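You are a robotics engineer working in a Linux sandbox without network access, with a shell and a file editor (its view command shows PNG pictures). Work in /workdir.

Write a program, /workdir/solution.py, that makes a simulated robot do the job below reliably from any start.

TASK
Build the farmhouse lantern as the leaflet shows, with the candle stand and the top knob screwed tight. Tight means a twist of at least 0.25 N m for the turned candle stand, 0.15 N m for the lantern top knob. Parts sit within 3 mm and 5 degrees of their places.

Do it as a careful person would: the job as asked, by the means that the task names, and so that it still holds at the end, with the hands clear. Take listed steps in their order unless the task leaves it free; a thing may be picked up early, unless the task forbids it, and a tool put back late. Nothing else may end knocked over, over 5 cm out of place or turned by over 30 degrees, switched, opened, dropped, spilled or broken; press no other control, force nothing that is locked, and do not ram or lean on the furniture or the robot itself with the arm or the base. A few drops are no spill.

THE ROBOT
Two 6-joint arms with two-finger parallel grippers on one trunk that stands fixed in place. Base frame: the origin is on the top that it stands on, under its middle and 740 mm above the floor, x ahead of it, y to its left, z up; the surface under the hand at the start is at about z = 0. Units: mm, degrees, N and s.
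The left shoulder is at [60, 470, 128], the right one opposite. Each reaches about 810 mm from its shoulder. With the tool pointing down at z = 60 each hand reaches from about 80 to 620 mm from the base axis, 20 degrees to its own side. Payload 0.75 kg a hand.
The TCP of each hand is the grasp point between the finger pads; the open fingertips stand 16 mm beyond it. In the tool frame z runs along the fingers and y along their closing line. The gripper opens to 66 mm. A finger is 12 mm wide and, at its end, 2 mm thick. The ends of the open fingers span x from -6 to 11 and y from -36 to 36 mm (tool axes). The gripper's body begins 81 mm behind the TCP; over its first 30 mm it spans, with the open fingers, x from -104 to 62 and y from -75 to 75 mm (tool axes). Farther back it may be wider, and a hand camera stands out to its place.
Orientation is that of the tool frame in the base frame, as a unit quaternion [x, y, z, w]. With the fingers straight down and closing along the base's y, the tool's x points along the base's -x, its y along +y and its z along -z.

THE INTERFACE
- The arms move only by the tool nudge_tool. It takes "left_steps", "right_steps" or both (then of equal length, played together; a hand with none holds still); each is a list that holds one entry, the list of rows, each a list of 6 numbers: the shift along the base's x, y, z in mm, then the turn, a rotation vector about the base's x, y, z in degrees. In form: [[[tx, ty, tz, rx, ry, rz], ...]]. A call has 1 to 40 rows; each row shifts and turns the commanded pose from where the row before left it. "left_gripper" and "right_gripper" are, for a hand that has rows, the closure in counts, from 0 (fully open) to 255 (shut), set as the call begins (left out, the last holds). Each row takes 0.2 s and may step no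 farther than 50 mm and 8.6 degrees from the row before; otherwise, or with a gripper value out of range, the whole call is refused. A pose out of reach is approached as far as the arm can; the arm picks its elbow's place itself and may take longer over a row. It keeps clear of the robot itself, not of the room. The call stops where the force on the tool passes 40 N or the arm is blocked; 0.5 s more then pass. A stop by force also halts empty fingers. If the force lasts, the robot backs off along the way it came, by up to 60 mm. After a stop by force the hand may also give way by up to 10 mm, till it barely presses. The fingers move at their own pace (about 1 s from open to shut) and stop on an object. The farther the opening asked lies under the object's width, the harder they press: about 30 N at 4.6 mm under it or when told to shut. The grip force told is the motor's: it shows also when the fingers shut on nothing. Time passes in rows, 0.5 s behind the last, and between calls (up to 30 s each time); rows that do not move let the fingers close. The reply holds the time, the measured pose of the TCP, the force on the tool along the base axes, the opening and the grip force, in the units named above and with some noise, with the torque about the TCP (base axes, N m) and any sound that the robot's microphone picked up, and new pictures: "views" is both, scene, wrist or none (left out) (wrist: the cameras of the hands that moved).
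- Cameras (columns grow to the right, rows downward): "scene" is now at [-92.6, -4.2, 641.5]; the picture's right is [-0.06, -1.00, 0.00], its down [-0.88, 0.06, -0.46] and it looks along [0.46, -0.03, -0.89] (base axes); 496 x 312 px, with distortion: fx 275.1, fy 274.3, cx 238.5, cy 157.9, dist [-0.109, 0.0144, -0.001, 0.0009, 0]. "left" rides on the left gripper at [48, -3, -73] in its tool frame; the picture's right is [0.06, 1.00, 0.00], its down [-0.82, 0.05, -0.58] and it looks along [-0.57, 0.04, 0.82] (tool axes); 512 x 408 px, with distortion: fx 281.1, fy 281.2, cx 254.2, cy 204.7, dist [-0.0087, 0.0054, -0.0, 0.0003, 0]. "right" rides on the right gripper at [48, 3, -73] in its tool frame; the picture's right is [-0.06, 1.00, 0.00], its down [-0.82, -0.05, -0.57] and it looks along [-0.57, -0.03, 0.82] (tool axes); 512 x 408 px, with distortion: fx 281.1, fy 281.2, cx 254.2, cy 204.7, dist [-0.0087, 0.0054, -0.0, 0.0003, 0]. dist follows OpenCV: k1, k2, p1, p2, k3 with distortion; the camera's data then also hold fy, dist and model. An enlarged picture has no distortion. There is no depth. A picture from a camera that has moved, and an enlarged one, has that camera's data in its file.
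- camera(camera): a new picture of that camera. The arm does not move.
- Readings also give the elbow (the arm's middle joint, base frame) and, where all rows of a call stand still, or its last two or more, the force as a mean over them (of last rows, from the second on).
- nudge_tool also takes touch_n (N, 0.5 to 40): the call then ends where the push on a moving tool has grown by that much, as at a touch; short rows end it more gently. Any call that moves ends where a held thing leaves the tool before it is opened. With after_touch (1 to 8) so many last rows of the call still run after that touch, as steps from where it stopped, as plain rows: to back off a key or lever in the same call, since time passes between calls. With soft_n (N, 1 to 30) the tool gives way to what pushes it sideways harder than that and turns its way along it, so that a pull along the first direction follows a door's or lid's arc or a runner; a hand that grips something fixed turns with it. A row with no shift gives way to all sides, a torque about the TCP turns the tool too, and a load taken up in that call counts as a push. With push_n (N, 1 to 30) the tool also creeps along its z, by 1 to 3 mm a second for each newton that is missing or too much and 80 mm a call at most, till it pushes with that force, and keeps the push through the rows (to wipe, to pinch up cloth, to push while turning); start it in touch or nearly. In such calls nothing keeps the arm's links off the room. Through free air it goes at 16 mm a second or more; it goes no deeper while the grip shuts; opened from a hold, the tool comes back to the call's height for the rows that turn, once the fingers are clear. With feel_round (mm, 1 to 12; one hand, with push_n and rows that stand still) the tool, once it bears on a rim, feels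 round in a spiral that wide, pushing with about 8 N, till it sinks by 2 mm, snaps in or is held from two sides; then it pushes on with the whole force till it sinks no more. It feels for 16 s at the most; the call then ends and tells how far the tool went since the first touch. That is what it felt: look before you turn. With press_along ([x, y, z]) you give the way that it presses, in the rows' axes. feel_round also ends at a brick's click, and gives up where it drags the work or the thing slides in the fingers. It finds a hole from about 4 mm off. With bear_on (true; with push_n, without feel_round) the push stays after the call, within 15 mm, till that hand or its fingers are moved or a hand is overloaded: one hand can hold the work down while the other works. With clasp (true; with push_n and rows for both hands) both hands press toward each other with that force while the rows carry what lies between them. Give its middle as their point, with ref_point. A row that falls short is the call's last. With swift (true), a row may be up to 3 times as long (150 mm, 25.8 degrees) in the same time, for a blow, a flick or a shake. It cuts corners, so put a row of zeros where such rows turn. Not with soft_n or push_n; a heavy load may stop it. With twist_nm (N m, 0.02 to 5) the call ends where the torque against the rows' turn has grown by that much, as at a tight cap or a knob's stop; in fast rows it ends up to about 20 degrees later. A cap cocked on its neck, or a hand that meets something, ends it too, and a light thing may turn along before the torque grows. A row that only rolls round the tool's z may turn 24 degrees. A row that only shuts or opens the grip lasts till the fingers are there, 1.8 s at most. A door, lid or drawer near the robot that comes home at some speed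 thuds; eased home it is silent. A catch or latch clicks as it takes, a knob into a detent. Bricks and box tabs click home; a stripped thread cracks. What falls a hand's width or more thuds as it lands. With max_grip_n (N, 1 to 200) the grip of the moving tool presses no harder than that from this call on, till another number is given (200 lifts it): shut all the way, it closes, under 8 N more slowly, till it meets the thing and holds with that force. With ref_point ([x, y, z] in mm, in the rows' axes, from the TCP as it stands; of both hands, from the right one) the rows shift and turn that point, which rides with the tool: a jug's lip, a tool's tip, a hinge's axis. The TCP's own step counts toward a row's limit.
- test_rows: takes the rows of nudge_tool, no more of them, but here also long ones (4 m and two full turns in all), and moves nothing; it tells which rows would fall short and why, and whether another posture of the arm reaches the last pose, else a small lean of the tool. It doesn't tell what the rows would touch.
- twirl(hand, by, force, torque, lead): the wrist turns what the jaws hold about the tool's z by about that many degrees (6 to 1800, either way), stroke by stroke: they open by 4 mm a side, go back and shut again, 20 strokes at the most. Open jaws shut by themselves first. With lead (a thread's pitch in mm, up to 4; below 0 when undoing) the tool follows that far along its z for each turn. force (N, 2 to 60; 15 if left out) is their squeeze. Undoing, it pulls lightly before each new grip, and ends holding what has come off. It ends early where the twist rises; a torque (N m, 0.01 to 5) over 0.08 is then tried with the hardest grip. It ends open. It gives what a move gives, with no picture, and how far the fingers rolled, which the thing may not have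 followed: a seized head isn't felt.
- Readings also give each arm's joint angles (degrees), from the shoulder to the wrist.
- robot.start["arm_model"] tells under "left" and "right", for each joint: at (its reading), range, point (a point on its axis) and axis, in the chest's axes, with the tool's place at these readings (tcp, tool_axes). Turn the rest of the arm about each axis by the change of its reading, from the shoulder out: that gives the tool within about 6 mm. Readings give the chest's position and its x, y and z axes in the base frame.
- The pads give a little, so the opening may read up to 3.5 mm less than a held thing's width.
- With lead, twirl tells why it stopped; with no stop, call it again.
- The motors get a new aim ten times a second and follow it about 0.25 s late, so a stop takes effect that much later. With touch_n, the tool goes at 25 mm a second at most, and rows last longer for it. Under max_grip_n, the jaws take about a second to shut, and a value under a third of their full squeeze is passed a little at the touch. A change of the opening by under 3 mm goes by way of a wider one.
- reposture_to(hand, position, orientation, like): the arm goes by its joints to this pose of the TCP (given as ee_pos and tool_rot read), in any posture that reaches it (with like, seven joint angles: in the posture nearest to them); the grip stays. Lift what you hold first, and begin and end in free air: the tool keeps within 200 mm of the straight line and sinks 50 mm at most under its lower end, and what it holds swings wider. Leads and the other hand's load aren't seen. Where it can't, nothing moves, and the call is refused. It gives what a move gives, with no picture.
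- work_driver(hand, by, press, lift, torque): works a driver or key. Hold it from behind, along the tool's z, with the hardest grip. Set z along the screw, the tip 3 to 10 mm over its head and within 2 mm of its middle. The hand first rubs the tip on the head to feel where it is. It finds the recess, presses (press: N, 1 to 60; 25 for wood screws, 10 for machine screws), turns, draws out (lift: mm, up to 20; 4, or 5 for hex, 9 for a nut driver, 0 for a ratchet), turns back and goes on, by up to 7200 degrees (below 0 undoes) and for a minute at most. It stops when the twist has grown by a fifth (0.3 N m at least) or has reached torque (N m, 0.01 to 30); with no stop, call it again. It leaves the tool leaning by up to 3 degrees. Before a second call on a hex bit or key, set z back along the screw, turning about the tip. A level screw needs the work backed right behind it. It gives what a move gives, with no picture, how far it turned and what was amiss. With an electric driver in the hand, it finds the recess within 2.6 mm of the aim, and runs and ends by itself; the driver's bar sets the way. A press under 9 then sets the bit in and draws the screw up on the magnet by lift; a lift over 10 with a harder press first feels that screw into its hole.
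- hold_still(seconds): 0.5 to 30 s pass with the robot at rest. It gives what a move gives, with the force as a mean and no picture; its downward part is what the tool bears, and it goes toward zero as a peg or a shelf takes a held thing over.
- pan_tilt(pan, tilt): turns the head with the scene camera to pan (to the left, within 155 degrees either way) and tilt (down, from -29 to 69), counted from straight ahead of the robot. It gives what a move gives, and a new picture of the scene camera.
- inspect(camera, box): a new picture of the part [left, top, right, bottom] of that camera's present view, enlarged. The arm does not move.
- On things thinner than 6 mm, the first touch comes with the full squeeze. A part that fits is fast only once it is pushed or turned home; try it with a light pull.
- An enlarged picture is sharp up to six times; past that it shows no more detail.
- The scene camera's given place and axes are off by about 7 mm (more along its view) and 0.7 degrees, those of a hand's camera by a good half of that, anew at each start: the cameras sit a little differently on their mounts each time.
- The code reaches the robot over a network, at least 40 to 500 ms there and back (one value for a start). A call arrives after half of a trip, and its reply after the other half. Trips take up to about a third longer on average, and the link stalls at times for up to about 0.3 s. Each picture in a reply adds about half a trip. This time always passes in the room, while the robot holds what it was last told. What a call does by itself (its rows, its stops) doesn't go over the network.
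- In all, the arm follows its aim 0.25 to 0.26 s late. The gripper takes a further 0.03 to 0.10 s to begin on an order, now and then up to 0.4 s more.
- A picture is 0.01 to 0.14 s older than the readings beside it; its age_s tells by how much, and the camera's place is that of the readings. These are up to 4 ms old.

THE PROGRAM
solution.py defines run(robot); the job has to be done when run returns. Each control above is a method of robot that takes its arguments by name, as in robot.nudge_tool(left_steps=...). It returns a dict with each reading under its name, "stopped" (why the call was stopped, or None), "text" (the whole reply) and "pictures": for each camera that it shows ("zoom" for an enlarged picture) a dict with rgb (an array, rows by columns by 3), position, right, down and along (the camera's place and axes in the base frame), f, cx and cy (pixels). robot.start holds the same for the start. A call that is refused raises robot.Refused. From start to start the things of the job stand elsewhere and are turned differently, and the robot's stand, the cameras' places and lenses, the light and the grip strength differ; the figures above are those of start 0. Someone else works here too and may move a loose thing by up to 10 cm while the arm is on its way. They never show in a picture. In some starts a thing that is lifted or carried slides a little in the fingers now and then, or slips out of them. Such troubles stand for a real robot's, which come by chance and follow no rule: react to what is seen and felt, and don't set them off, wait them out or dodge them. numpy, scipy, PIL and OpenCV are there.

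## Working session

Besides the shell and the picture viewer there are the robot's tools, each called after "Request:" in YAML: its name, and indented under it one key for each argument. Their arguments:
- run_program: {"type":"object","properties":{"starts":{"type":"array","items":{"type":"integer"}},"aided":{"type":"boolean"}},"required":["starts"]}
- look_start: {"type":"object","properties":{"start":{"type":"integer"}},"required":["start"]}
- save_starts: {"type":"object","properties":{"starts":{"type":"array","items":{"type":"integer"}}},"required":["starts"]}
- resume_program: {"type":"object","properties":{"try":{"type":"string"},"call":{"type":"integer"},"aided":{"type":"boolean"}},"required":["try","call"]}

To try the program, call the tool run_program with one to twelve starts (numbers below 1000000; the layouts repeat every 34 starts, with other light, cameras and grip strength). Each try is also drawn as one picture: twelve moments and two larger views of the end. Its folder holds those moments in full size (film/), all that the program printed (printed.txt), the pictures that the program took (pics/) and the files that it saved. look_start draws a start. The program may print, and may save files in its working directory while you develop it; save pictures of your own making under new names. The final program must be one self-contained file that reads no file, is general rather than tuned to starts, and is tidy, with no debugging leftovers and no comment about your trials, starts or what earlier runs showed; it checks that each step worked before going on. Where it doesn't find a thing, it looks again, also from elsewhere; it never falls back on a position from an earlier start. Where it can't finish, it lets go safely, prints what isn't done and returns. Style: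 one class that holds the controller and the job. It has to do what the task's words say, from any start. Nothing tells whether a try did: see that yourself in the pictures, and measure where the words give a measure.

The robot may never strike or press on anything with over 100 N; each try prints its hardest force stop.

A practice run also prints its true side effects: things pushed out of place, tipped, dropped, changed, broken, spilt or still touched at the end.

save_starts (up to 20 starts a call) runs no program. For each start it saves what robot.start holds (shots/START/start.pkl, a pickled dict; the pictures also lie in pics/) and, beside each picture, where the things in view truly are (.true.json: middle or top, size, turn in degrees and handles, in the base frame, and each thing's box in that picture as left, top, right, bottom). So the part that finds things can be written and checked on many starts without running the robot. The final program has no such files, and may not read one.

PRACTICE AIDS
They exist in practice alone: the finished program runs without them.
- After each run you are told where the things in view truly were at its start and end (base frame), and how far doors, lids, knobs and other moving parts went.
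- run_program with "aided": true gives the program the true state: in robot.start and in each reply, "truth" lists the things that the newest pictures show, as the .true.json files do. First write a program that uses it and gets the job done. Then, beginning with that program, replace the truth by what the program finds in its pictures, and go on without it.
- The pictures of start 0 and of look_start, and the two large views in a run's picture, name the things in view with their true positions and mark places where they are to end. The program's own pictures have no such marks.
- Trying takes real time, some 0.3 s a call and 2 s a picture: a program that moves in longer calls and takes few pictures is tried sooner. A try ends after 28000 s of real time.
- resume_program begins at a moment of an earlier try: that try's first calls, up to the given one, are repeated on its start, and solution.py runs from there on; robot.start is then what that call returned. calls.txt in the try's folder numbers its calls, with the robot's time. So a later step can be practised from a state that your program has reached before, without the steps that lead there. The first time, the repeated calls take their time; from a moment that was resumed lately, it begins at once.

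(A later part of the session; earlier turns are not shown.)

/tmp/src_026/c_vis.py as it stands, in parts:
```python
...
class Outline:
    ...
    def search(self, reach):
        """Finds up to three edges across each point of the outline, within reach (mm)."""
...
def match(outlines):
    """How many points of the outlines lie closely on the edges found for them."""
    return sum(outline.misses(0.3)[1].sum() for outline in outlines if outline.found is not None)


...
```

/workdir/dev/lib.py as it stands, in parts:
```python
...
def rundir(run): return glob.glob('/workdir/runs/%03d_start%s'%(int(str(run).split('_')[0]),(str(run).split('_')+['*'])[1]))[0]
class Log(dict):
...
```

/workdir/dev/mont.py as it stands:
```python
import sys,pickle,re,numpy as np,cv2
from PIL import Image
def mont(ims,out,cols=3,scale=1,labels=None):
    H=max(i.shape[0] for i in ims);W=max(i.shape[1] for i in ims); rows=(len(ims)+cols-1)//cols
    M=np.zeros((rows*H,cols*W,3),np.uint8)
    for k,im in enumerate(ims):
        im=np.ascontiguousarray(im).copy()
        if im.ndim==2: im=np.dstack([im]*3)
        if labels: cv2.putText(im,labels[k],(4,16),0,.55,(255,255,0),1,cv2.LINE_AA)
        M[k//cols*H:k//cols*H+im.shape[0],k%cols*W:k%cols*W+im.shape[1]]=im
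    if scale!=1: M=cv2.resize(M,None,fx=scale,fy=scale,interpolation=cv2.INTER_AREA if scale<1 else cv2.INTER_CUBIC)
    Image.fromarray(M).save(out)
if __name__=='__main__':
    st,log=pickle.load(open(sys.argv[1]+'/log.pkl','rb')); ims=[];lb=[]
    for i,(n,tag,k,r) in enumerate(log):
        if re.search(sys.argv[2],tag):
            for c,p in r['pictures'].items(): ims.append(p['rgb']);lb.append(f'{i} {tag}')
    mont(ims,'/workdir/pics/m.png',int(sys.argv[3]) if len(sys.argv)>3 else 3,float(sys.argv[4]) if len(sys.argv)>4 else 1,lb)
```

```bash
cd /workdir/dev && cat >> lib.py <<'E'
def events(run,pat):
    "(call number at the end, words) of trace lines"
    import re
    return [(int(l.split()[0]),l.split()[2:]) for l in open(rundir(run)+'/trace.txt') if re.match(r'\s*\d+\s+\d+s ',l) and re.search(pat,l)]
E
python3 - <<'E'
from lib import *
L=Log('026_1')
for n in (700,):
    for m in range(n,n+12):
        for o in L[m][2].get('truth',[]):
            if any(k in o['name'] for k in('bead','knob','ring','roof')) and m==n+2: print(o)
ims=[]
for k in (1,2,4,6,9):
    L=Log('026_%d'%k)
    e=[n for n,w in events('026_%d'%k,'sight_part \w+ bead 4')][:1]+[n for n,w in events('026_%d'%k,'sight_load.*:bea')][:1]
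    for n in e: ims.append(cv2.imread(L.dir+'/ov/%04d.jpg'%n)[...,::-1])
mont(ims[:8],'/workdir/pics/m.png',4,.85,[str(i) for i in range(8)])
E
```

```text
{'name': 'tin lantern roof', 'centre': [356.0, 13.0, 222.0], 'size': [83.0, 83.0, 18.0], 'yaw': 3.0, 'tilt': 0, 'foot_top_z': [213.0, 231.0]}
{'name': 'boxwood ring', 'centre': [356.0, 13.0, 223.0], 'size': [56.0, 53.0, 14.0], 'yaw': 40.0, 'tilt': 0, 'foot_top_z': [216.0, 230.0]}
{'name': 'large spacer bead', 'centre': [356.0, 11.0, 275.0], 'size': [25.0, 25.0, 20.0], 'yaw': 144.0, 'tilt': 0, 'foot_top_z': [265.0, 285.0]}
{'name': 'lantern top knob', 'centre': [175.0, 232.0, 20.0], 'size': [32.0, 32.0, 40.0], 'yaw': 81.0, 'tilt': 0, 'foot_top_z': [0.0, 40.0]}<stdin>:10: SyntaxWarning: invalid escape sequence '\w'
```

View /workdir/pics/m.png

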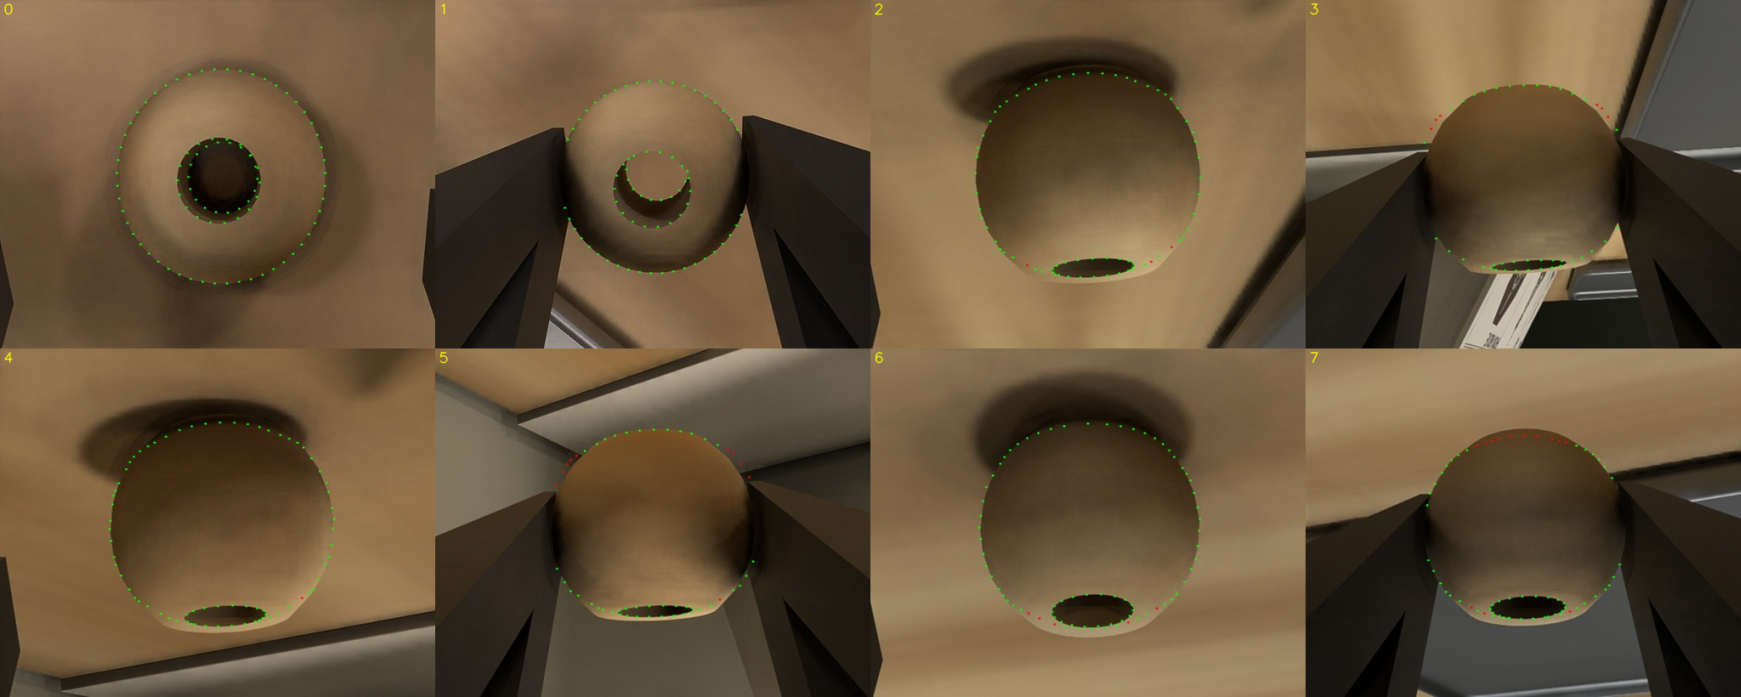

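```bash
cd /workdir && wc -l src/*.py && cat src/a_*.py
```

```text
   242 src/a_geom.py
   111 src/b_parts.py
   321 src/c_vis.py
   158 src/d_arm.py
   586 src/e_job.py
   405 src/f_steps.py
   144 src/g_top.py
  1967 total
"""Builds the farmhouse lantern with two arms, guided by edge models of its parts."""
import collections
import contextlib
import functools
import itertools

import cv2
import numpy as np
from scipy.optimize import least_squares
from scipy.sparse.csgraph import dijkstra
from scipy.spatial import ConvexHull, KDTree
from scipy.spatial.transform import Rotation

UP = np.array([0.0, 0.0, 1.0])
SIGHT = 30  # gaps wider than this are not told apart


# ---------------------------------------------------------------- rigid motions (mm, degrees)

def unit(v):
    v = np.asarray(v, float)
    return v / np.maximum(np.linalg.norm(v, axis=-1, keepdims=True), 1e-12)


def turn(vector):
    return cv2.Rodrigues(np.radians(np.asarray(vector, float)))[0]


def turn_of(rotation):
    return Rotation.from_matrix(rotation).as_rotvec(degrees=True)


def spin(axis, angle):
    """The rotation about one of the three axes; a stack of them for a stack of angles."""
    cos, sin = np.cos(np.radians(angle)), np.sin(np.radians(angle))
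    i, j = (axis + 1) % 3, (axis + 2) % 3
    rotation = np.zeros(np.shape(angle) + (3, 3))
    rotation[..., axis, axis] = 1
    rotation[..., i, i] = rotation[..., j, j] = cos
    rotation[..., j, i], rotation[..., i, j] = sin, -sin
    return rotation


rot_x, rot_y, rot_z = (functools.partial(spin, axis) for axis in range(3))
inverse = np.linalg.inv


def frame(origin=(0, 0, 0), rotation=np.eye(3)):
    pose = np.zeros(np.broadcast_shapes(np.shape(origin)[:-1], rotation.shape[:-2]) + (4, 4))
    pose[..., :3, :3], pose[..., :3, 3], pose[..., 3, 3] = rotation, origin, 1
    return pose


def apply(pose, points):
    origin = pose[:3, 3] if pose.ndim == 2 else pose[..., None, :3, 3]
    return np.asarray(points, float) @ np.swapaxes(pose[..., :3, :3], -1, -2) + origin


def shifted(pose, shift):
    return frame(pose[..., :3, 3] + shift, pose[..., :3, :3])


def stepped(pose, step):
    """The pose after a shift and a turn about its own origin, both in the outer axes."""
    return frame(pose[..., :3, 3] + step[:3], turn(step[3:]) @ pose[..., :3, :3])


def step_between(start, end):
    return np.r_[end[:3, 3] - start[:3, 3], turn_of(end[:3, :3] @ start[:3, :3].T)]


def heading_of(vector):
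    return np.degrees(np.arctan2(vector[1], vector[0]))


def level(angle):
    return np.array([np.cos(np.radians(angle)), np.sin(np.radians(angle)), 0.0])


def wrapped(angle, period=360.0):
    return (angle + period / 2) % period - period / 2


def upright(pose, heading):
    """The pose with its z axis as it is, turned about that till its x axis has the heading."""
    return pose @ frame(rotation=rot_z(heading - heading_of(pose[:3, 0])))


def lean_of(pose):
    return np.degrees(np.arccos(np.clip(pose[2, 2], -1, 1)))


# ---------------------------------------------------------------- shapes

class Lathe:
    """A body of revolution about z. The profile (r, z) runs anticlockwise round its section;
    a third entry marks a corner that shows as a ring."""

    def __init__(self, profile, clear=False, pitch=2.0, fewest=16):
        self.profile = np.array([p[:2] for p in profile], float)
        self.sharp = np.array([len(p) > 2 for p in profile])
        self.clear = clear
        self.radius, self.top = self.profile.max(axis=0)
        self.bottom = self.profile[:, 1].min()
        self.middle = UP * (self.top + self.bottom) / 2
        self.corners = np.vstack([polygon(r * np.cos(np.pi / 16), 16, z) for r, z in self.profile])
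        along = np.roll(self.profile, -1, axis=0) - self.profile
        self.normals = unit(np.c_[along[:, 1], -along[:, 0]])
        counts = np.where(self.profile[:, 0] > 0, np.clip(6.3 * self.profile[:, 0] / pitch, fewest, 72), 0).astype(int)
        self.ring = np.repeat(np.arange(len(counts)), counts)
        self.ring_angle = np.concatenate([(np.arange(n) + 0.5) * 2 * np.pi / max(n, 1) for n in counts])
        counts = np.maximum(np.linalg.norm(along, axis=1) / pitch, 1).astype(int)
        self.side = np.repeat(np.arange(len(counts)), counts)
        self.side_share = np.concatenate([(np.arange(n) + 0.5) / n for n in counts])[:, None]
        outline = np.round((self.profile - [0, self.bottom - SIGHT]) * 4).astype(np.int32)
        section = np.zeros(outline.max(axis=0)[::-1] + 4 * SIGHT, np.uint8)
        cv2.fillPoly(section, [outline], 1)
        self.field = (cv2.distanceTransform(1 - section, cv2.DIST_L2, 5) - cv2.distanceTransform(section, cv2.DIST_L2, 5)) / 4

    def cloud(self):
        return skin([self.corners], 10.0)

    def edges(self, eye):
        """Points and tangents of the rings and the outline as seen from the eye, and which of them count."""
        r, z = self.profile[self.ring].T
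        cos, sin = np.cos(self.ring_angle), np.sin(self.ring_angle)
        radial = eye[0] * cos + eye[1] * sin - r
        after, before = self.normals[self.ring], self.normals[self.ring - 1]
        faces_after = after[:, 0] * radial + after[:, 1] * (eye[2] - z) > 0
        faces_before = before[:, 0] * radial + before[:, 1] * (eye[2] - z) > 0
        shows = np.where(self.sharp[self.ring], faces_after | faces_before | self.clear,
                         (faces_after != faces_before) & (not self.clear))
        points, tangents, valid = [np.c_[r * cos, r * sin, z]], [np.c_[-sin, cos, 0 * z]], [shows]
        start, end = self.profile[self.side], np.roll(self.profile, -1, axis=0)[self.side]
        r, z = (start + self.side_share * (end - start)).T
        nr, nz = self.normals[self.side].T
        grazing = (nr * r + nz * (z - eye[2])) / ((nr + 1e-9) * max(np.hypot(eye[0], eye[1]), 1e-6))
        for sign in (1, -1):
            angle = np.arctan2(eye[1], eye[0]) + sign * np.arccos(np.clip(grazing, -1, 1))
            cos, sin = np.cos(angle), np.sin(angle)
            points.append(np.c_[r * cos, r * sin, z])
            tangents.append(np.c_[-nz * cos, -nz * sin, nr])
            valid.append((np.abs(grazing) < 0.97) & (nr > 0.1))
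        return np.vstack(points), np.vstack(tangents), np.concatenate(valid)

    def hides(self, points, eye):
        hidden = np.zeros(len(points), bool)
        if self.clear:
            return hidden
        rays = unit(eye - points)
        size = np.hypot(self.radius, (self.top - self.bottom) / 2)
        nearest = ((self.middle - points) * rays).sum(axis=1)
        near = np.flatnonzero(np.linalg.norm(points + rays * nearest[:, None] - self.middle, axis=1) < size)
        reach = np.maximum(nearest[near, None] + np.arange(-size, size, 1.0), 0)
        probes = points[near, None] + rays[near, None] * reach[..., None]
        hidden[near] = ((self.distance(probes) < -0.6) & (reach > 0.5)).any(axis=1)
        return hidden

    def distance(self, points):
        rows = np.clip((points[..., 2] - self.bottom + SIGHT) * 4 + 0.5, 0, self.field.shape[0] - 1).astype(int)
        columns = np.minimum(np.hypot(points[..., 0], points[..., 1]) * 4 + 0.5, self.field.shape[1] - 1).astype(int)
        return self.field[rows, columns]


class Solid:
    """Convex pieces, given by their corners, with the straight edges that show and any turned pieces."""

    def __init__(self, pieces, lines=(), turned=(), pitch=3.0, margin=-0.3):
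        self.margin = margin
        self.pieces = list(pieces)
        self.corners = np.vstack(self.pieces + [piece.corners for piece in turned])
        self.middle = np.vstack(self.pieces).mean(axis=0)
        self.hulls = [np.unique(ConvexHull(piece).equations.round(6), axis=0) for piece in pieces]
        self.turned = list(turned)
        self.lines = np.array(lines, float).reshape(-1, 2, 3)
        counts = np.maximum(np.linalg.norm(self.lines[:, 1] - self.lines[:, 0], axis=1) / pitch, 1).astype(int)
        self.line = np.repeat(np.arange(len(counts)), counts)
        self.share = np.array([(i + 0.5) / n for n in counts for i in range(n)]).reshape(-1, 1)

    def edges(self, eye):
        start, end = self.lines[self.line, 0], self.lines[self.line, 1]
        sets = [(start + self.share * (end - start), unit(end - start), np.ones(len(start), bool))]
        sets += [piece.edges(eye) for piece in self.turned]
        return tuple(np.concatenate(column) for column in zip(*sets))

    def cloud(self):
        return skin(self.pieces + [piece.corners for piece in self.turned], 10.0)

    def hides(self, points, eye):
        hidden = np.zeros(len(points), bool)
        for planes in self.hulls:
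            if (planes[:, :3] @ eye + planes[:, 3]).max() < 5:
                continue
            outside = points @ planes[:, :3].T + planes[:, 3] - self.margin
            rate = (eye - points) @ planes[:, :3].T
            crossing = -outside / np.where(np.abs(rate) < 1e-9, 1e-9, rate)
            enter = np.where(rate < 0, crossing, 0).max(axis=1)
            hidden |= np.maximum(enter, 0) < np.where(rate < 0, 1, crossing).min(axis=1)
        for piece in self.turned:
            hidden |= piece.hides(points, eye)
        return hidden

    def distance(self, points):
        gaps = [(points @ planes[:, :3].T + planes[:, 3]).max(axis=1) for planes in self.hulls]
        return np.min(gaps + [piece.distance(points) for piece in self.turned], axis=0)


def skin(pieces, pitch):
    """Points about a pitch apart all over the hulls of convex pieces."""
    points = [piece[ConvexHull(piece).vertices] for piece in pieces]
    for piece in pieces:
        for triangle in piece[ConvexHull(piece).simplices]:
            n = int(np.linalg.norm(triangle - np.roll(triangle, 1, axis=0), axis=1).max() / pitch) + 1
            points.append(np.array([(i, j, n - i - j) for i in range(n + 1) for j in range(n + 1 - i)]) / n @ triangle)
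    corners, points = np.vstack(points[:len(pieces)]), np.vstack(points)
    return np.vstack([thinned(corners, 2.0), thinned(points, pitch)])


def thinned(points, pitch):
    return points[np.unique(np.round(points / pitch), axis=0, return_index=True)[1]]


def box(xs, ys, zs):
    return np.array(list(itertools.product(xs, ys, zs)), float)


def polygon(apothem, sides, z, middle=(0, 0)):
    return np.array([level((i + 0.5) * 360 / sides) * apothem / np.cos(np.pi / sides) + [*middle, z]
                     for i in range(sides)])


def loop(corners):
    return list(zip(corners, np.roll(corners, -1, axis=0)))


def prism(apothem, sides, bottom, top):
    """The corners and the edges of an upright regular prism."""
    low, high = polygon(apothem, sides, bottom), polygon(apothem, sides, top)
    return np.vstack([low, high]), loop(low) + loop(high) + list(zip(low, high))
```

```bash
cd /workdir && cat src/b_*.py
```

```text
# ---------------------------------------------------------------- the parts and the hand

RING = "ring"
TRAY_BED = 4.0
FLOOR_FEET, FLOOR_TOP, STUD_TOP, MORTISE_RADIUS = 3.0, 29.0, 43.0, 74.0
BLOCK_TOP, ROD_TOP = 19.0, 68.0
RIB_HEIGHTS = [0, 27, 40, 56, 72, 90, 110, 130, 155, 182.6, 187.7]
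RIB_MIDDLES = [0, 0, -0.9, -3.7, -7.6, -13.2, -20.8, -29.4, -41.7, -56.4, -56.4]


def rectangle(x, half_x, half_y, z):
    return box([x - half_x, x + half_x], [-half_y, half_y], [z])[[0, 1, 3, 2]]


def bolt(foot, top):
    return Lathe([(0, foot), (4, foot, RING), (4, top - 1), (3, top, RING), (0, top)])


def floor_shape():
    corners, lines = prism(95, 8, FLOOR_FEET, FLOOR_TOP)
    for angle in (0, 90, 180, 270):
        lines += loop(rectangle(MORTISE_RADIUS, 6.7, 8.7, FLOOR_TOP - 1.1) @ rot_z(angle).T)
    return Solid([corners - (corners[:, 2:] > FLOOR_FEET) * UP], lines, [bolt(FLOOR_TOP, STUD_TOP)])


def block_shape():
    corners, lines = prism(29, 4, 0, BLOCK_TOP)
    return Solid([corners], lines, [bolt(BLOCK_TOP, ROD_TOP)], pitch=2.0)


def rib_shape():
    """A rib stands on its foot at the origin and bends toward -x. It has a dark dot on each flank."""
    body = [rectangle(0, 5.1, 6.2, 0), rectangle(0, 6.25, 8, 2.1)]
    body += [rectangle(x, 6.25, 8, z) for x, z in zip(RIB_MIDDLES[1:], RIB_HEIGHTS[1:])]
    tenon = [rectangle(RIB_MIDDLES[-1], half, half, z) for half, z in ((5.4, 187.5), (5.4, 193.9), (2.3, 200))]
    pieces, lines = [], 2 * loop(body[0]) + loop(body[1]) + 2 * loop(body[-1]) + loop(tenon[-1])
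    for flank in (8, -8):
        lines += loop(polygon(3.2, 14, 0) @ rot_x(90) + [-49.4, flank, 169.5])
    for sections in (body, tenon):
        for low, high in zip(sections, sections[1:]):
            pieces.append(np.vstack([low, high]))
            lines += list(zip(low, high))
    return Solid(pieces, lines)


def tray_shape():
    """The rim of a tray whose long side runs along x."""
    rims = [box([s * 147, s * 155], [-135, 135], [0, 14]) for s in (1, -1)]
    rims += [box([-155, 155], [s * 127, s * 135], [0, 14]) for s in (1, -1)]
    lines = [([s * 153.6, -115, 14], [s * 153.6, 115, 14]) for s in (1, -1)]
    lines += [([-135, s * 134, 14], [135, s * 134, 14]) for s in (1, -1)]
    return Solid(rims, lines, pitch=6.0)


def leaflet_shape():
    """It stands on its lower edge, along y, and leans back toward +x."""
    face = np.array([[0, -210, 2], [0, 210, 2], [150, 210, 265], [150, -210, 265]], float)
    return Solid([np.vstack([face, box([0, 193], [-210, 210], [0])])], loop(face), pitch=6.0)


SHAPES = {
    "tray": tray_shape(),
    "leaflet": leaflet_shape(),
    "pole": Solid([np.vstack([polygon(56, 8, 0), polygon(56, 8, 20)]),
                   np.vstack([polygon(36, 8, 0), polygon(30, 8, 560, (-125, 0))])]),
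    "plinth": Solid([np.vstack([polygon(112, 8, 0), polygon(112, 8, 25)]),
                     np.vstack([polygon(75, 8, 0), polygon(75, 8, 170)])]),
    "zone": Lathe([(0, 0), (119, 0), (119, 85), (0, 85)]),  # the robot keeps its hand out of this, round the plinth
    "forearm": Solid([box([-25, 320], [-32, 32], [-25, 25])]),
    "floor": floor_shape(),
    "block": block_shape(),
    "rib": rib_shape(),
    "dish": Lathe([(4.5, 0, RING), (43.5, 0), (45.15, 1.45, RING), (46, 16, RING), (43, 16, RING), (42, 3.5),
                   (4.5, 3.5, RING)], clear=True, fewest=48),
    "stand": Lathe([(0, 12), (4.3, 12), (4.3, 0, RING), (26, 0, RING), (26, 4.9), (21.4, 10), (13.6, 14.4), (11.3, 19),
                    (11.3, 25), (12.7, 30.2), (29, 40, RING), (29, 54, RING), (26.4, 54, RING), (26.4, 46.3, RING),
                    (18.2, 46.3, RING), (18.2, 40, RING), (0, 40)]),
    "votive": Lathe([(0, 0), (15.5, 0), (17, 1.1), (17, 42, RING), (14.5, 42, RING), (14.5, 39.6), (2, 39.6),
                     (3.8, 44.5), (2.4, 52), (0, 57)]),
    "chimney": Lathe([(22.1, 0, RING), (24.5, 0, RING), (24.5, 62, RING), (22.1, 62, RING)], clear=True),
    "roof": Lathe([(4.5, 0), (41.5, 0, RING), (41.5, 3, RING), (12, 3, RING), (12, 18, RING), (4.5, 18, RING)]),
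    "ring": Lathe([(21 + 6.3 * np.cos(a), 7 + 6.3 * np.sin(a)) for a in np.radians(np.arange(-90, 270, 30))]),
    "bead": Lathe([(4.5, 0, RING), (6.9, 0.8), (10.2, 3), (11.95, 6.3), (12.5, 10), (11.95, 13.7), (10.2, 17),
                   (6.9, 19.2), (4.5, 20, RING)], pitch=1.5),
    "knob": Lathe([(0, 10), (4.2, 10), (4.2, 0, RING), (13.6, 0, RING), (13.6, 3.9, RING), (11.6, 5), (8.6, 8), (9.7, 12),
                   (12.8, 16), (15.55, 20), (15.55, 28), (14.05, 32), (9.9, 36), (5.2, 38.8), (0, 40)], pitch=1.5),
}


@functools.lru_cache(maxsize=None)
def hand_shape(opening):
    """The hand in the tool frame: two fingers, their carriages, the rail, the motor, the camera and a bracket."""
    inner = opening / 2
    finger = np.vstack([box([-2, 9], [inner, inner + 2.7], [15.5]), box([-21, 22], [inner + 4, inner + 22], [-30]),
                        box([-31, 30], [inner + 7, inner + 30], [-58])])
    carriage = box([-31, 30], [inner + 7, inner + 30], [-81, -58])
    body = [box([-24, 24], [-64, 64], [-112, -81]), box([-36, 24], [-32, 32], [-215, -112]),
            box([24, 62], [-16, 16], [-102, -68]), box([-112, -24], [-25, 25], [-132, -80])]
    return Solid([piece * [1, side, 1] for piece in (finger, carriage) for side in (1, -1)] + body, margin=1.0)


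def finger_edges(opening):
    """The edges of the fingers that their own camera sees."""
    lines = []
    for side in (1, -1):
        tip, heel, outer_tip, back, outer_back = (
            np.array([x, side * (opening / 2 + y), z]) for x, y, z in
            ((-1.1, 0, 15.3), (8.45, 0, 15.3), (8.45, 2.7, 15.3), (-21.35, 5.65, -40.3), (18, 21.2, -30.3)))
        lines += [(tip, back), (tip, heel), (outer_tip, outer_back)]
    return Solid([box([-1, 1], [-1, 1], [-200, -199])], lines, pitch=1.5)
```

```bash
cd /workdir && cat src/c_*.py
```

```text
# ---------------------------------------------------------------- seeing

class Node:
    """Something with a pose: a part, a hand or a camera. It rides on its parent."""

    def __init__(self, name, pose, shape=None, parent=None):
        self.name, self.local, self.shape, self.parent = name, pose, shape, parent

    pivot = np.zeros(3)  # the point about which a fit turns it, in its own frame
    axes = np.eye(3)  # the axes along and about which a fit moves it, in its parent's frame

    @property
    def pose(self):
        return self.local if self.parent is None else self.parent.pose @ self.local

    @pose.setter
    def pose(self, pose):
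        self.local = pose if self.parent is None else inverse(self.parent.pose) @ pose

    @property
    def place(self):
        return self.pose[:3, 3]

    @property
    def middle(self):
        return apply(self.pose, self.shape.middle)

    @property
    def size(self):
        return np.linalg.norm(self.shape.corners - self.shape.middle, axis=1).max()

    def may_hide(self, middle, size, eye):
        """Whether the node comes near the lines of sight to a ball of that size."""
        own = self.middle - eye
        share = np.clip(own @ (middle - eye) / np.sum((middle - eye) ** 2), 0, 1)
        return np.linalg.norm(own - share * (middle - eye)) < self.size + size

    def nudge(self, step):
        step = np.r_[self.axes @ step[:3], self.axes @ step[3:]]
        self.local = stepped(self.local @ frame(self.pivot), step) @ frame(-self.pivot)

    def drift(self, before):
        """The nudge that has brought it here from an earlier pose on its parent."""
        step = step_between(before @ frame(self.pivot), self.local @ frame(self.pivot))
        return np.r_[step[:3] @ self.axes, step[3:] @ self.axes]

    def attach(self, parent):
        pose, self.parent, self.axes = self.pose, parent, np.eye(3)
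        self.pose = pose

    def chain(self):
        return [self] + ([] if self.parent is None else self.parent.chain())


class View:
    """A picture without distortion, and the camera that took it."""

    def __init__(self, picture, camera):
        self.camera = camera
        self.f, self.middle = picture["f"], np.array([picture["cx"], picture["cy"]])
        self.rgb = np.ascontiguousarray(picture["rgb"])
        self.size = np.array(self.rgb.shape[1::-1])
        self.image = cv2.GaussianBlur(np.sqrt(self.rgb.astype(np.float32) + 8) * 20, (0, 0), 0.8)
        self._strengths = None

    def project(self, points):
        local = apply(inverse(self.camera.pose), points)
        depth = np.maximum(local[..., 2], 1.0)
        return local[..., :2] / depth[..., None] * self.f + self.middle, depth

    def rays(self, pixels):
        pixels = np.atleast_2d(pixels)
        return np.c_[(pixels - self.middle) / self.f, np.ones(len(pixels))] @ self.camera.pose[:3, :3].T

    def on_plane(self, pixels, height):
        rays = self.rays(pixels)
        return self.camera.place + rays * ((height - self.camera.place[2]) / rays[:, 2:])

    def inside(self, pixels, margin=3):
        return np.all((pixels >= margin) & (pixels <= self.size - 1 - margin), axis=-1)

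    def sample(self, pixels, image=None):
        pixels = pixels.astype(np.float32)
        return cv2.remap(self.image if image is None else image, pixels[..., 0], pixels[..., 1],
                         cv2.INTER_LINEAR, borderMode=cv2.BORDER_REPLICATE)

    def silhouette(self, body, margin=0):
        """The pixels that the body's convex hull covers, widened by the margin."""
        mask = np.zeros(self.size[::-1], np.uint8)
        hull = cv2.convexHull(np.round(self.project(apply(body.pose, body.shape.corners))[0]).astype(np.int32))
        cv2.fillConvexPoly(mask, hull, 1)
        if margin:
            cv2.polylines(mask, [hull], True, int(margin > 0), 2 * abs(margin))
        return mask > 0

    def tint(self, body):
        """Log red / green, log green / blue and log brightness of the brighter pixels that the body covers."""
        colours = self.rgb[self.silhouette(body)].astype(float)
        if not len(colours):
            return np.zeros(3)
        logs = np.log(np.median(colours[np.argsort(colours.sum(axis=1))[int(0.6 * len(colours)):]], axis=0) + 1)
        return np.r_[-np.diff(logs), logs.mean()]

    def blank(self, body):
        """Takes the edges that a body accounts for out of further searches."""
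        mask = self.silhouette(body, 2)
        for strength in self.strengths():
            strength[mask] = 0

    def strengths(self):
        """For each of twelve directions, how clearly an edge runs across it, from 0 to 1."""
        if self._strengths is None:
            gx, gy = (cv2.Sobel(self.image, cv2.CV_32F, *d, scale=1 / 8) for d in ((1, 0), (0, 1)))
            xx, xy, yy = (cv2.GaussianBlur((a * b).sum(axis=2), (0, 0), 0.7) for a, b in ((gx, gx), (gx, gy), (gy, gy)))
            size = np.sqrt(xx + yy)
            ridge = size / (size + 1.0 + cv2.GaussianBlur(size, (0, 0), 5.0))
            self._strengths = []
            for angle in np.arange(12) * np.pi / 12:
                c, s = np.float32(np.cos(angle)), np.float32(np.sin(angle))
                share = (c * c * xx + 2 * c * s * xy + s * s * yy) / (xx + yy + 1e-6)
                self._strengths.append(ridge * (share ** 4 - 0.27))
        return self._strengths


class Outline:
    """The edges of a body that one view should show, and the edges found near them."""

    def __init__(self, view, body, others=()):
        self.view, self.body = view, body
        pose, eye = body.pose, view.camera.place
        own_eye = apply(inverse(pose), eye)
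        points, tangents, valid = body.shape.edges(own_eye)
        pixels, depth = view.project(apply(pose, points))
        valid = valid & view.inside(pixels) & (depth > 15)
        valid &= np.linalg.norm(np.cross(tangents, unit(own_eye - points)), axis=1) > 0.25
        index = np.flatnonzero(valid)
        index = index[~body.shape.hides(points[index], own_eye)]
        middle, size = body.middle, body.size
        for other in others:
            if other is not body and len(index) and other.may_hide(middle, size, eye):
                into = inverse(other.pose)
                index = index[~other.shape.hides(apply(into @ pose, points[index]), apply(into, eye))]
        self.index, self.points = index, points[index]
        along = view.project(apply(pose, self.points + 0.1 * tangents[index]))[0] - pixels[index]
        self.normals = unit(along[:, ::-1] * [1, -1])
        self.pixels, self.scale = pixels[index], view.f / depth[index]
        self.found = self.quality = None

    def scores(self, low, high):
        """The mean edge strength under the outline for each whole-pixel shift from low to high."""
        strengths, size = self.view.strengths(), np.subtract(high, low) + 1
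        total = np.zeros(size[::-1], np.float32)
        bins = np.round(np.arctan2(self.normals[:, 1], self.normals[:, 0]) * 12 / np.pi).astype(int) % 12
        width, height = self.view.size
        for (u, v), b in zip((np.round(self.pixels).astype(int) + low).tolist(), bins.tolist()):
            u0, v0, u1, v1 = max(u, 0), max(v, 0), min(u + size[0], width), min(v + size[1], height)
            if u1 > u0 and v1 > v0:
                total[v0 - v:v1 - v, u0 - u:u1 - u] += strengths[b][v0:v1, u0:u1]
        return total / max(len(bins), 1)

    def snap(self, reach):
        """Takes the shift within reach (mm) that best lays the outline on the picture's edges."""
        span = int(np.clip(reach * np.median(self.scale), 2, 150))
        scores = self.scores((-span, -span), (span, span))
        grid = np.arange(-span, span + 1) / span
        scores *= 1 - 0.12 * (grid[None] ** 2 + grid[:, None] ** 2)
        shift = np.array(np.unravel_index(scores.argmax(), scores.shape)[::-1]) - span
        self.found = ((self.pixels + shift) * self.normals).sum(axis=1)[:, None]
        self.quality = np.ones_like(self.found)

    def search(self, reach):
        """Finds up to three edges across each point of the outline, within reach (mm)."""
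        span = np.clip(reach * np.median(self.scale), 2.5, 40)
        across = np.arange(-span - 1, span + 1.01, 0.5)
        line = self.pixels[:, None] + across[:, None] * self.normals[:, None]
        sideways = self.normals[:, None, ::-1] * [1, -1]
        colours = sum(self.view.sample(line + k * sideways) for k in (-2.4, -1.2, 0, 1.2, 2.4)) / 5
        slope = np.linalg.norm(colours[:, 2:] - colours[:, :-2], axis=2)
        left, middle, right = slope[:, :-2], slope[:, 1:-1], slope[:, 2:]
        peaks = np.where((middle > left) & (middle >= right) & self.view.inside(line[:, 2:-2], 1), middle, 0)
        offsets = across[2:-2] + 0.25 * (right - left) / np.maximum(2 * middle - left - right, 1e-6)
        best = np.argsort(-peaks, axis=1)[:, :3]
        peaks = np.take_along_axis(peaks, best, axis=1)
        self.found = (self.pixels * self.normals).sum(axis=1)[:, None] + np.take_along_axis(offsets, best, axis=1)
        self.quality = peaks ** 2 / (peaks ** 2 + 1.0) * np.sqrt(peaks / (peaks[:, :1] + 1e-6))

    def misses(self, width):
        """How far (mm) each point lies from its likeliest edge, and how much that edge counts."""
        pixels = self.view.project(apply(self.body.pose, self.points))[0]
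        misses = (self.found - (pixels * self.normals).sum(axis=1)[:, None]) / self.scale[:, None]
        spread = np.maximum(width, 0.8 / self.scale)[:, None]
        weights = self.quality / (1 + (misses / spread) ** 2) ** 2
        rows, best = np.arange(len(misses)), weights.argmax(axis=1)
        return misses[rows, best], weights[rows, best]

    def gradients(self):
        """The points in the room, and for each the way in which a move changes its miss."""
        points, camera = apply(self.body.pose, self.points), self.view.camera.pose
        local = apply(inverse(camera), points)
        inward = -(self.normals * local[:, :2]).sum(axis=1) / local[:, 2]
        return points, np.c_[self.normals, inward] @ camera[:3, :3].T

    @property
    def strength(self):
        return float(self.scores((-1, -1), (1, 1)).max()) if len(self.points) else 0.0

    @property
    def support(self):
        """The share of the outline that lies on edges of the picture."""
        if self.found is None or not len(self.points):
            return 0.0
        return float(np.mean(self.misses(0.5)[1] > 0.3))


def fit(pairs, free, others=(), reach=0.0, widths=(2.5, 1.2, 0.6, 0.35), guesses=()):
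    """Moves the free nodes till the bodies' outlines lie on the edges in their views.

    pairs holds (view, body); free gives for each node how far its pose may be off, as six standard deviations
    along and about its axes; reach (mm) is how far to search at first, and guesses holds nudges for the
    nodes to begin with. Returns the outlines."""
    nodes = list(free)
    start = {node: node.local for node in nodes}
    stiffness = np.concatenate([1 / np.square(np.asarray(free[node], float)) for node in nodes])
    outlines = []
    for node, guess in zip(nodes, guesses):
        node.nudge(guess)
    for width in ((None,) if reach else ()) + tuple(widths):
        outlines = [Outline(view, body, others) for view, body in pairs]
        usable = [outline for outline in outlines if len(outline.points) >= 6]
        for outline in usable:
            outline.snap(reach) if width is None else outline.search(2 * width)
        for _ in range(4):
            drift = np.concatenate([node.drift(start[node]) for node in nodes])
            matrix, vector = np.diag(stiffness), -stiffness * drift
            for outline in usable:
                misses, weights = outline.misses(1e3 if width is None else width)
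                points, ways = outline.gradients()
                rows = np.zeros((len(points), 6 * len(nodes)))
                for i, node in enumerate(nodes):
                    sign = (node in outline.body.chain()) - (node in outline.view.camera.chain())
                    if sign:
                        axes = sign * (node.parent.pose[:3, :3] if node.parent else np.eye(3)) @ node.axes
                        levers = np.radians(np.cross(points - apply(node.pose, node.pivot), ways))
                        rows[:, 6 * i:6 * i + 6] = np.c_[ways @ axes, levers @ axes]
                noise = 0.12 ** 2 + (0.4 / outline.scale) ** 2 + (3.0 if width is None else width / 3) ** 2
                weights = weights / noise * min(1.0, 60 / len(points))
                matrix += (rows.T * weights) @ rows
                vector += rows.T @ (weights * misses)
            for node, step in zip(nodes, np.linalg.solve(matrix, vector).reshape(-1, 6)):
                node.nudge(step)
    return outlines


def match(outlines):
    """How many points of the outlines lie closely on the edges found for them."""
    return sum(outline.misses(0.3)[1].sum() for outline in outlines if outline.found is not None)


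def agreement(outlines):
    """The share of all the outlines' points that lie on edges."""
    return sum(o.support * len(o.points) for o in outlines) / max(sum(len(o.points) for o in outlines), 10)


def fit_anew(pairs, free, others=(), reach=0.0, tries=10, scatter=(2, 2, 2, 5, 5, 5)):
    """Fits from several guesses at the first node's pose, since like edges lie side by side, and keeps the best fit."""
    before, spreads, fits = [node.local for node in free], np.array(list(free.values())), []
    guesses = np.random.default_rng(0).normal(size=(tries // 2, 6)) * np.minimum(spreads[0], scatter)
    for guess in np.vstack([np.zeros(6), guesses, -guesses]):
        outlines = fit(pairs, free, others, reach, (1.6, 0.8, 0.4), [guess])
        drifts = [node.drift(local) for node, local in zip(free, before)]
        fits.append((match(outlines) * (1 - 0.01 * np.sum((drifts / spreads) ** 2)), drifts))
        for node, local in zip(free, before):
            node.local = local
    return fit(pairs, free, others, 0, (0.6, 0.35), max(fits, key=lambda item: item[0])[1])


def overhead(pictures, camera, f=640.0):
    """Joins pictures of the scene camera into one view that looks straight down from where it stands."""
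    down = Node(camera.name, frame(camera.place, np.array([[0.0, -1, 0], [-1, 0, 0], [0, 0, -1]])))
    down.attach(camera)
    middle, size = np.array([1.2, 1.35]) * f, (int(2.4 * f), int(1.3 * f))
    total = np.zeros(size[::-1] + (4,), np.float32)
    for picture in pictures:
        rows, columns = (np.minimum(np.arange(n), np.arange(n)[::-1]) + 1.0 for n in picture["rgb"].shape[:2])
        weights = np.outer(rows, columns)[..., None]
        warp = lens(f, *middle) @ down.local[:3, :3].T @ inverse(lens(picture["f"], picture["cx"], picture["cy"]))
        total += cv2.warpPerspective(np.dstack([picture["rgb"] * weights, weights]).astype(np.float32), warp, size)
    rgb = total[..., :3] / np.maximum(total[..., 3:], 1e-3)
    return View({"rgb": rgb.astype(np.uint8), "f": f, "cx": middle[0], "cy": middle[1]}, down)


def lens(f, cx, cy):
    return np.array([[f, 0, cx], [0, f, cy], [0, 0, 1]])


def spot(view, shape, poses, area, spacing, count=6):
    """The poses in the area (x from, to, y from, to) at which a shape's outline best matches the view.

    poses holds those that it may have at the origin. Returns up to count of them, well apart, best first."""
    middle, found = shape.middle, []
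    for x, y, rest in itertools.product(np.arange(area[0] + spacing / 2, area[1] + spacing / 2, spacing),
                                        np.arange(area[2] + spacing / 2, area[3] + spacing / 2, spacing), poses):
        body = Node("guess", shifted(rest, [x, y, 0]), shape)
        anchor = apply(body.pose, middle)
        pixel = view.project(anchor)[0]
        if not view.inside(pixel, -20):
            continue
        outline = Outline(view, body)
        cell = view.project(anchor + box([-0.55 * spacing, 0.55 * spacing], [-0.55 * spacing, 0.55 * spacing], [0]))[0]
        low, high = (np.clip(np.round(corner - pixel), -150, 150).astype(int) for corner in (cell.min(0), cell.max(0)))
        scores = outline.scores(low, high) * min(1.0, len(outline.points) / 30)
        shift = np.array(np.unravel_index(scores.argmax(), scores.shape)[::-1]) + low
        found.append((scores.max(), shifted(body.pose, view.on_plane(pixel + shift, anchor[2])[0] - anchor)))
    best = []
    for _, pose in sorted(found, key=lambda item: -item[0]):
        if all(np.linalg.norm(apply(pose, middle) - apply(other, middle)) > 12 for other in best):
            best.append(pose)
            if len(best) == count:
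                break
    return best
```

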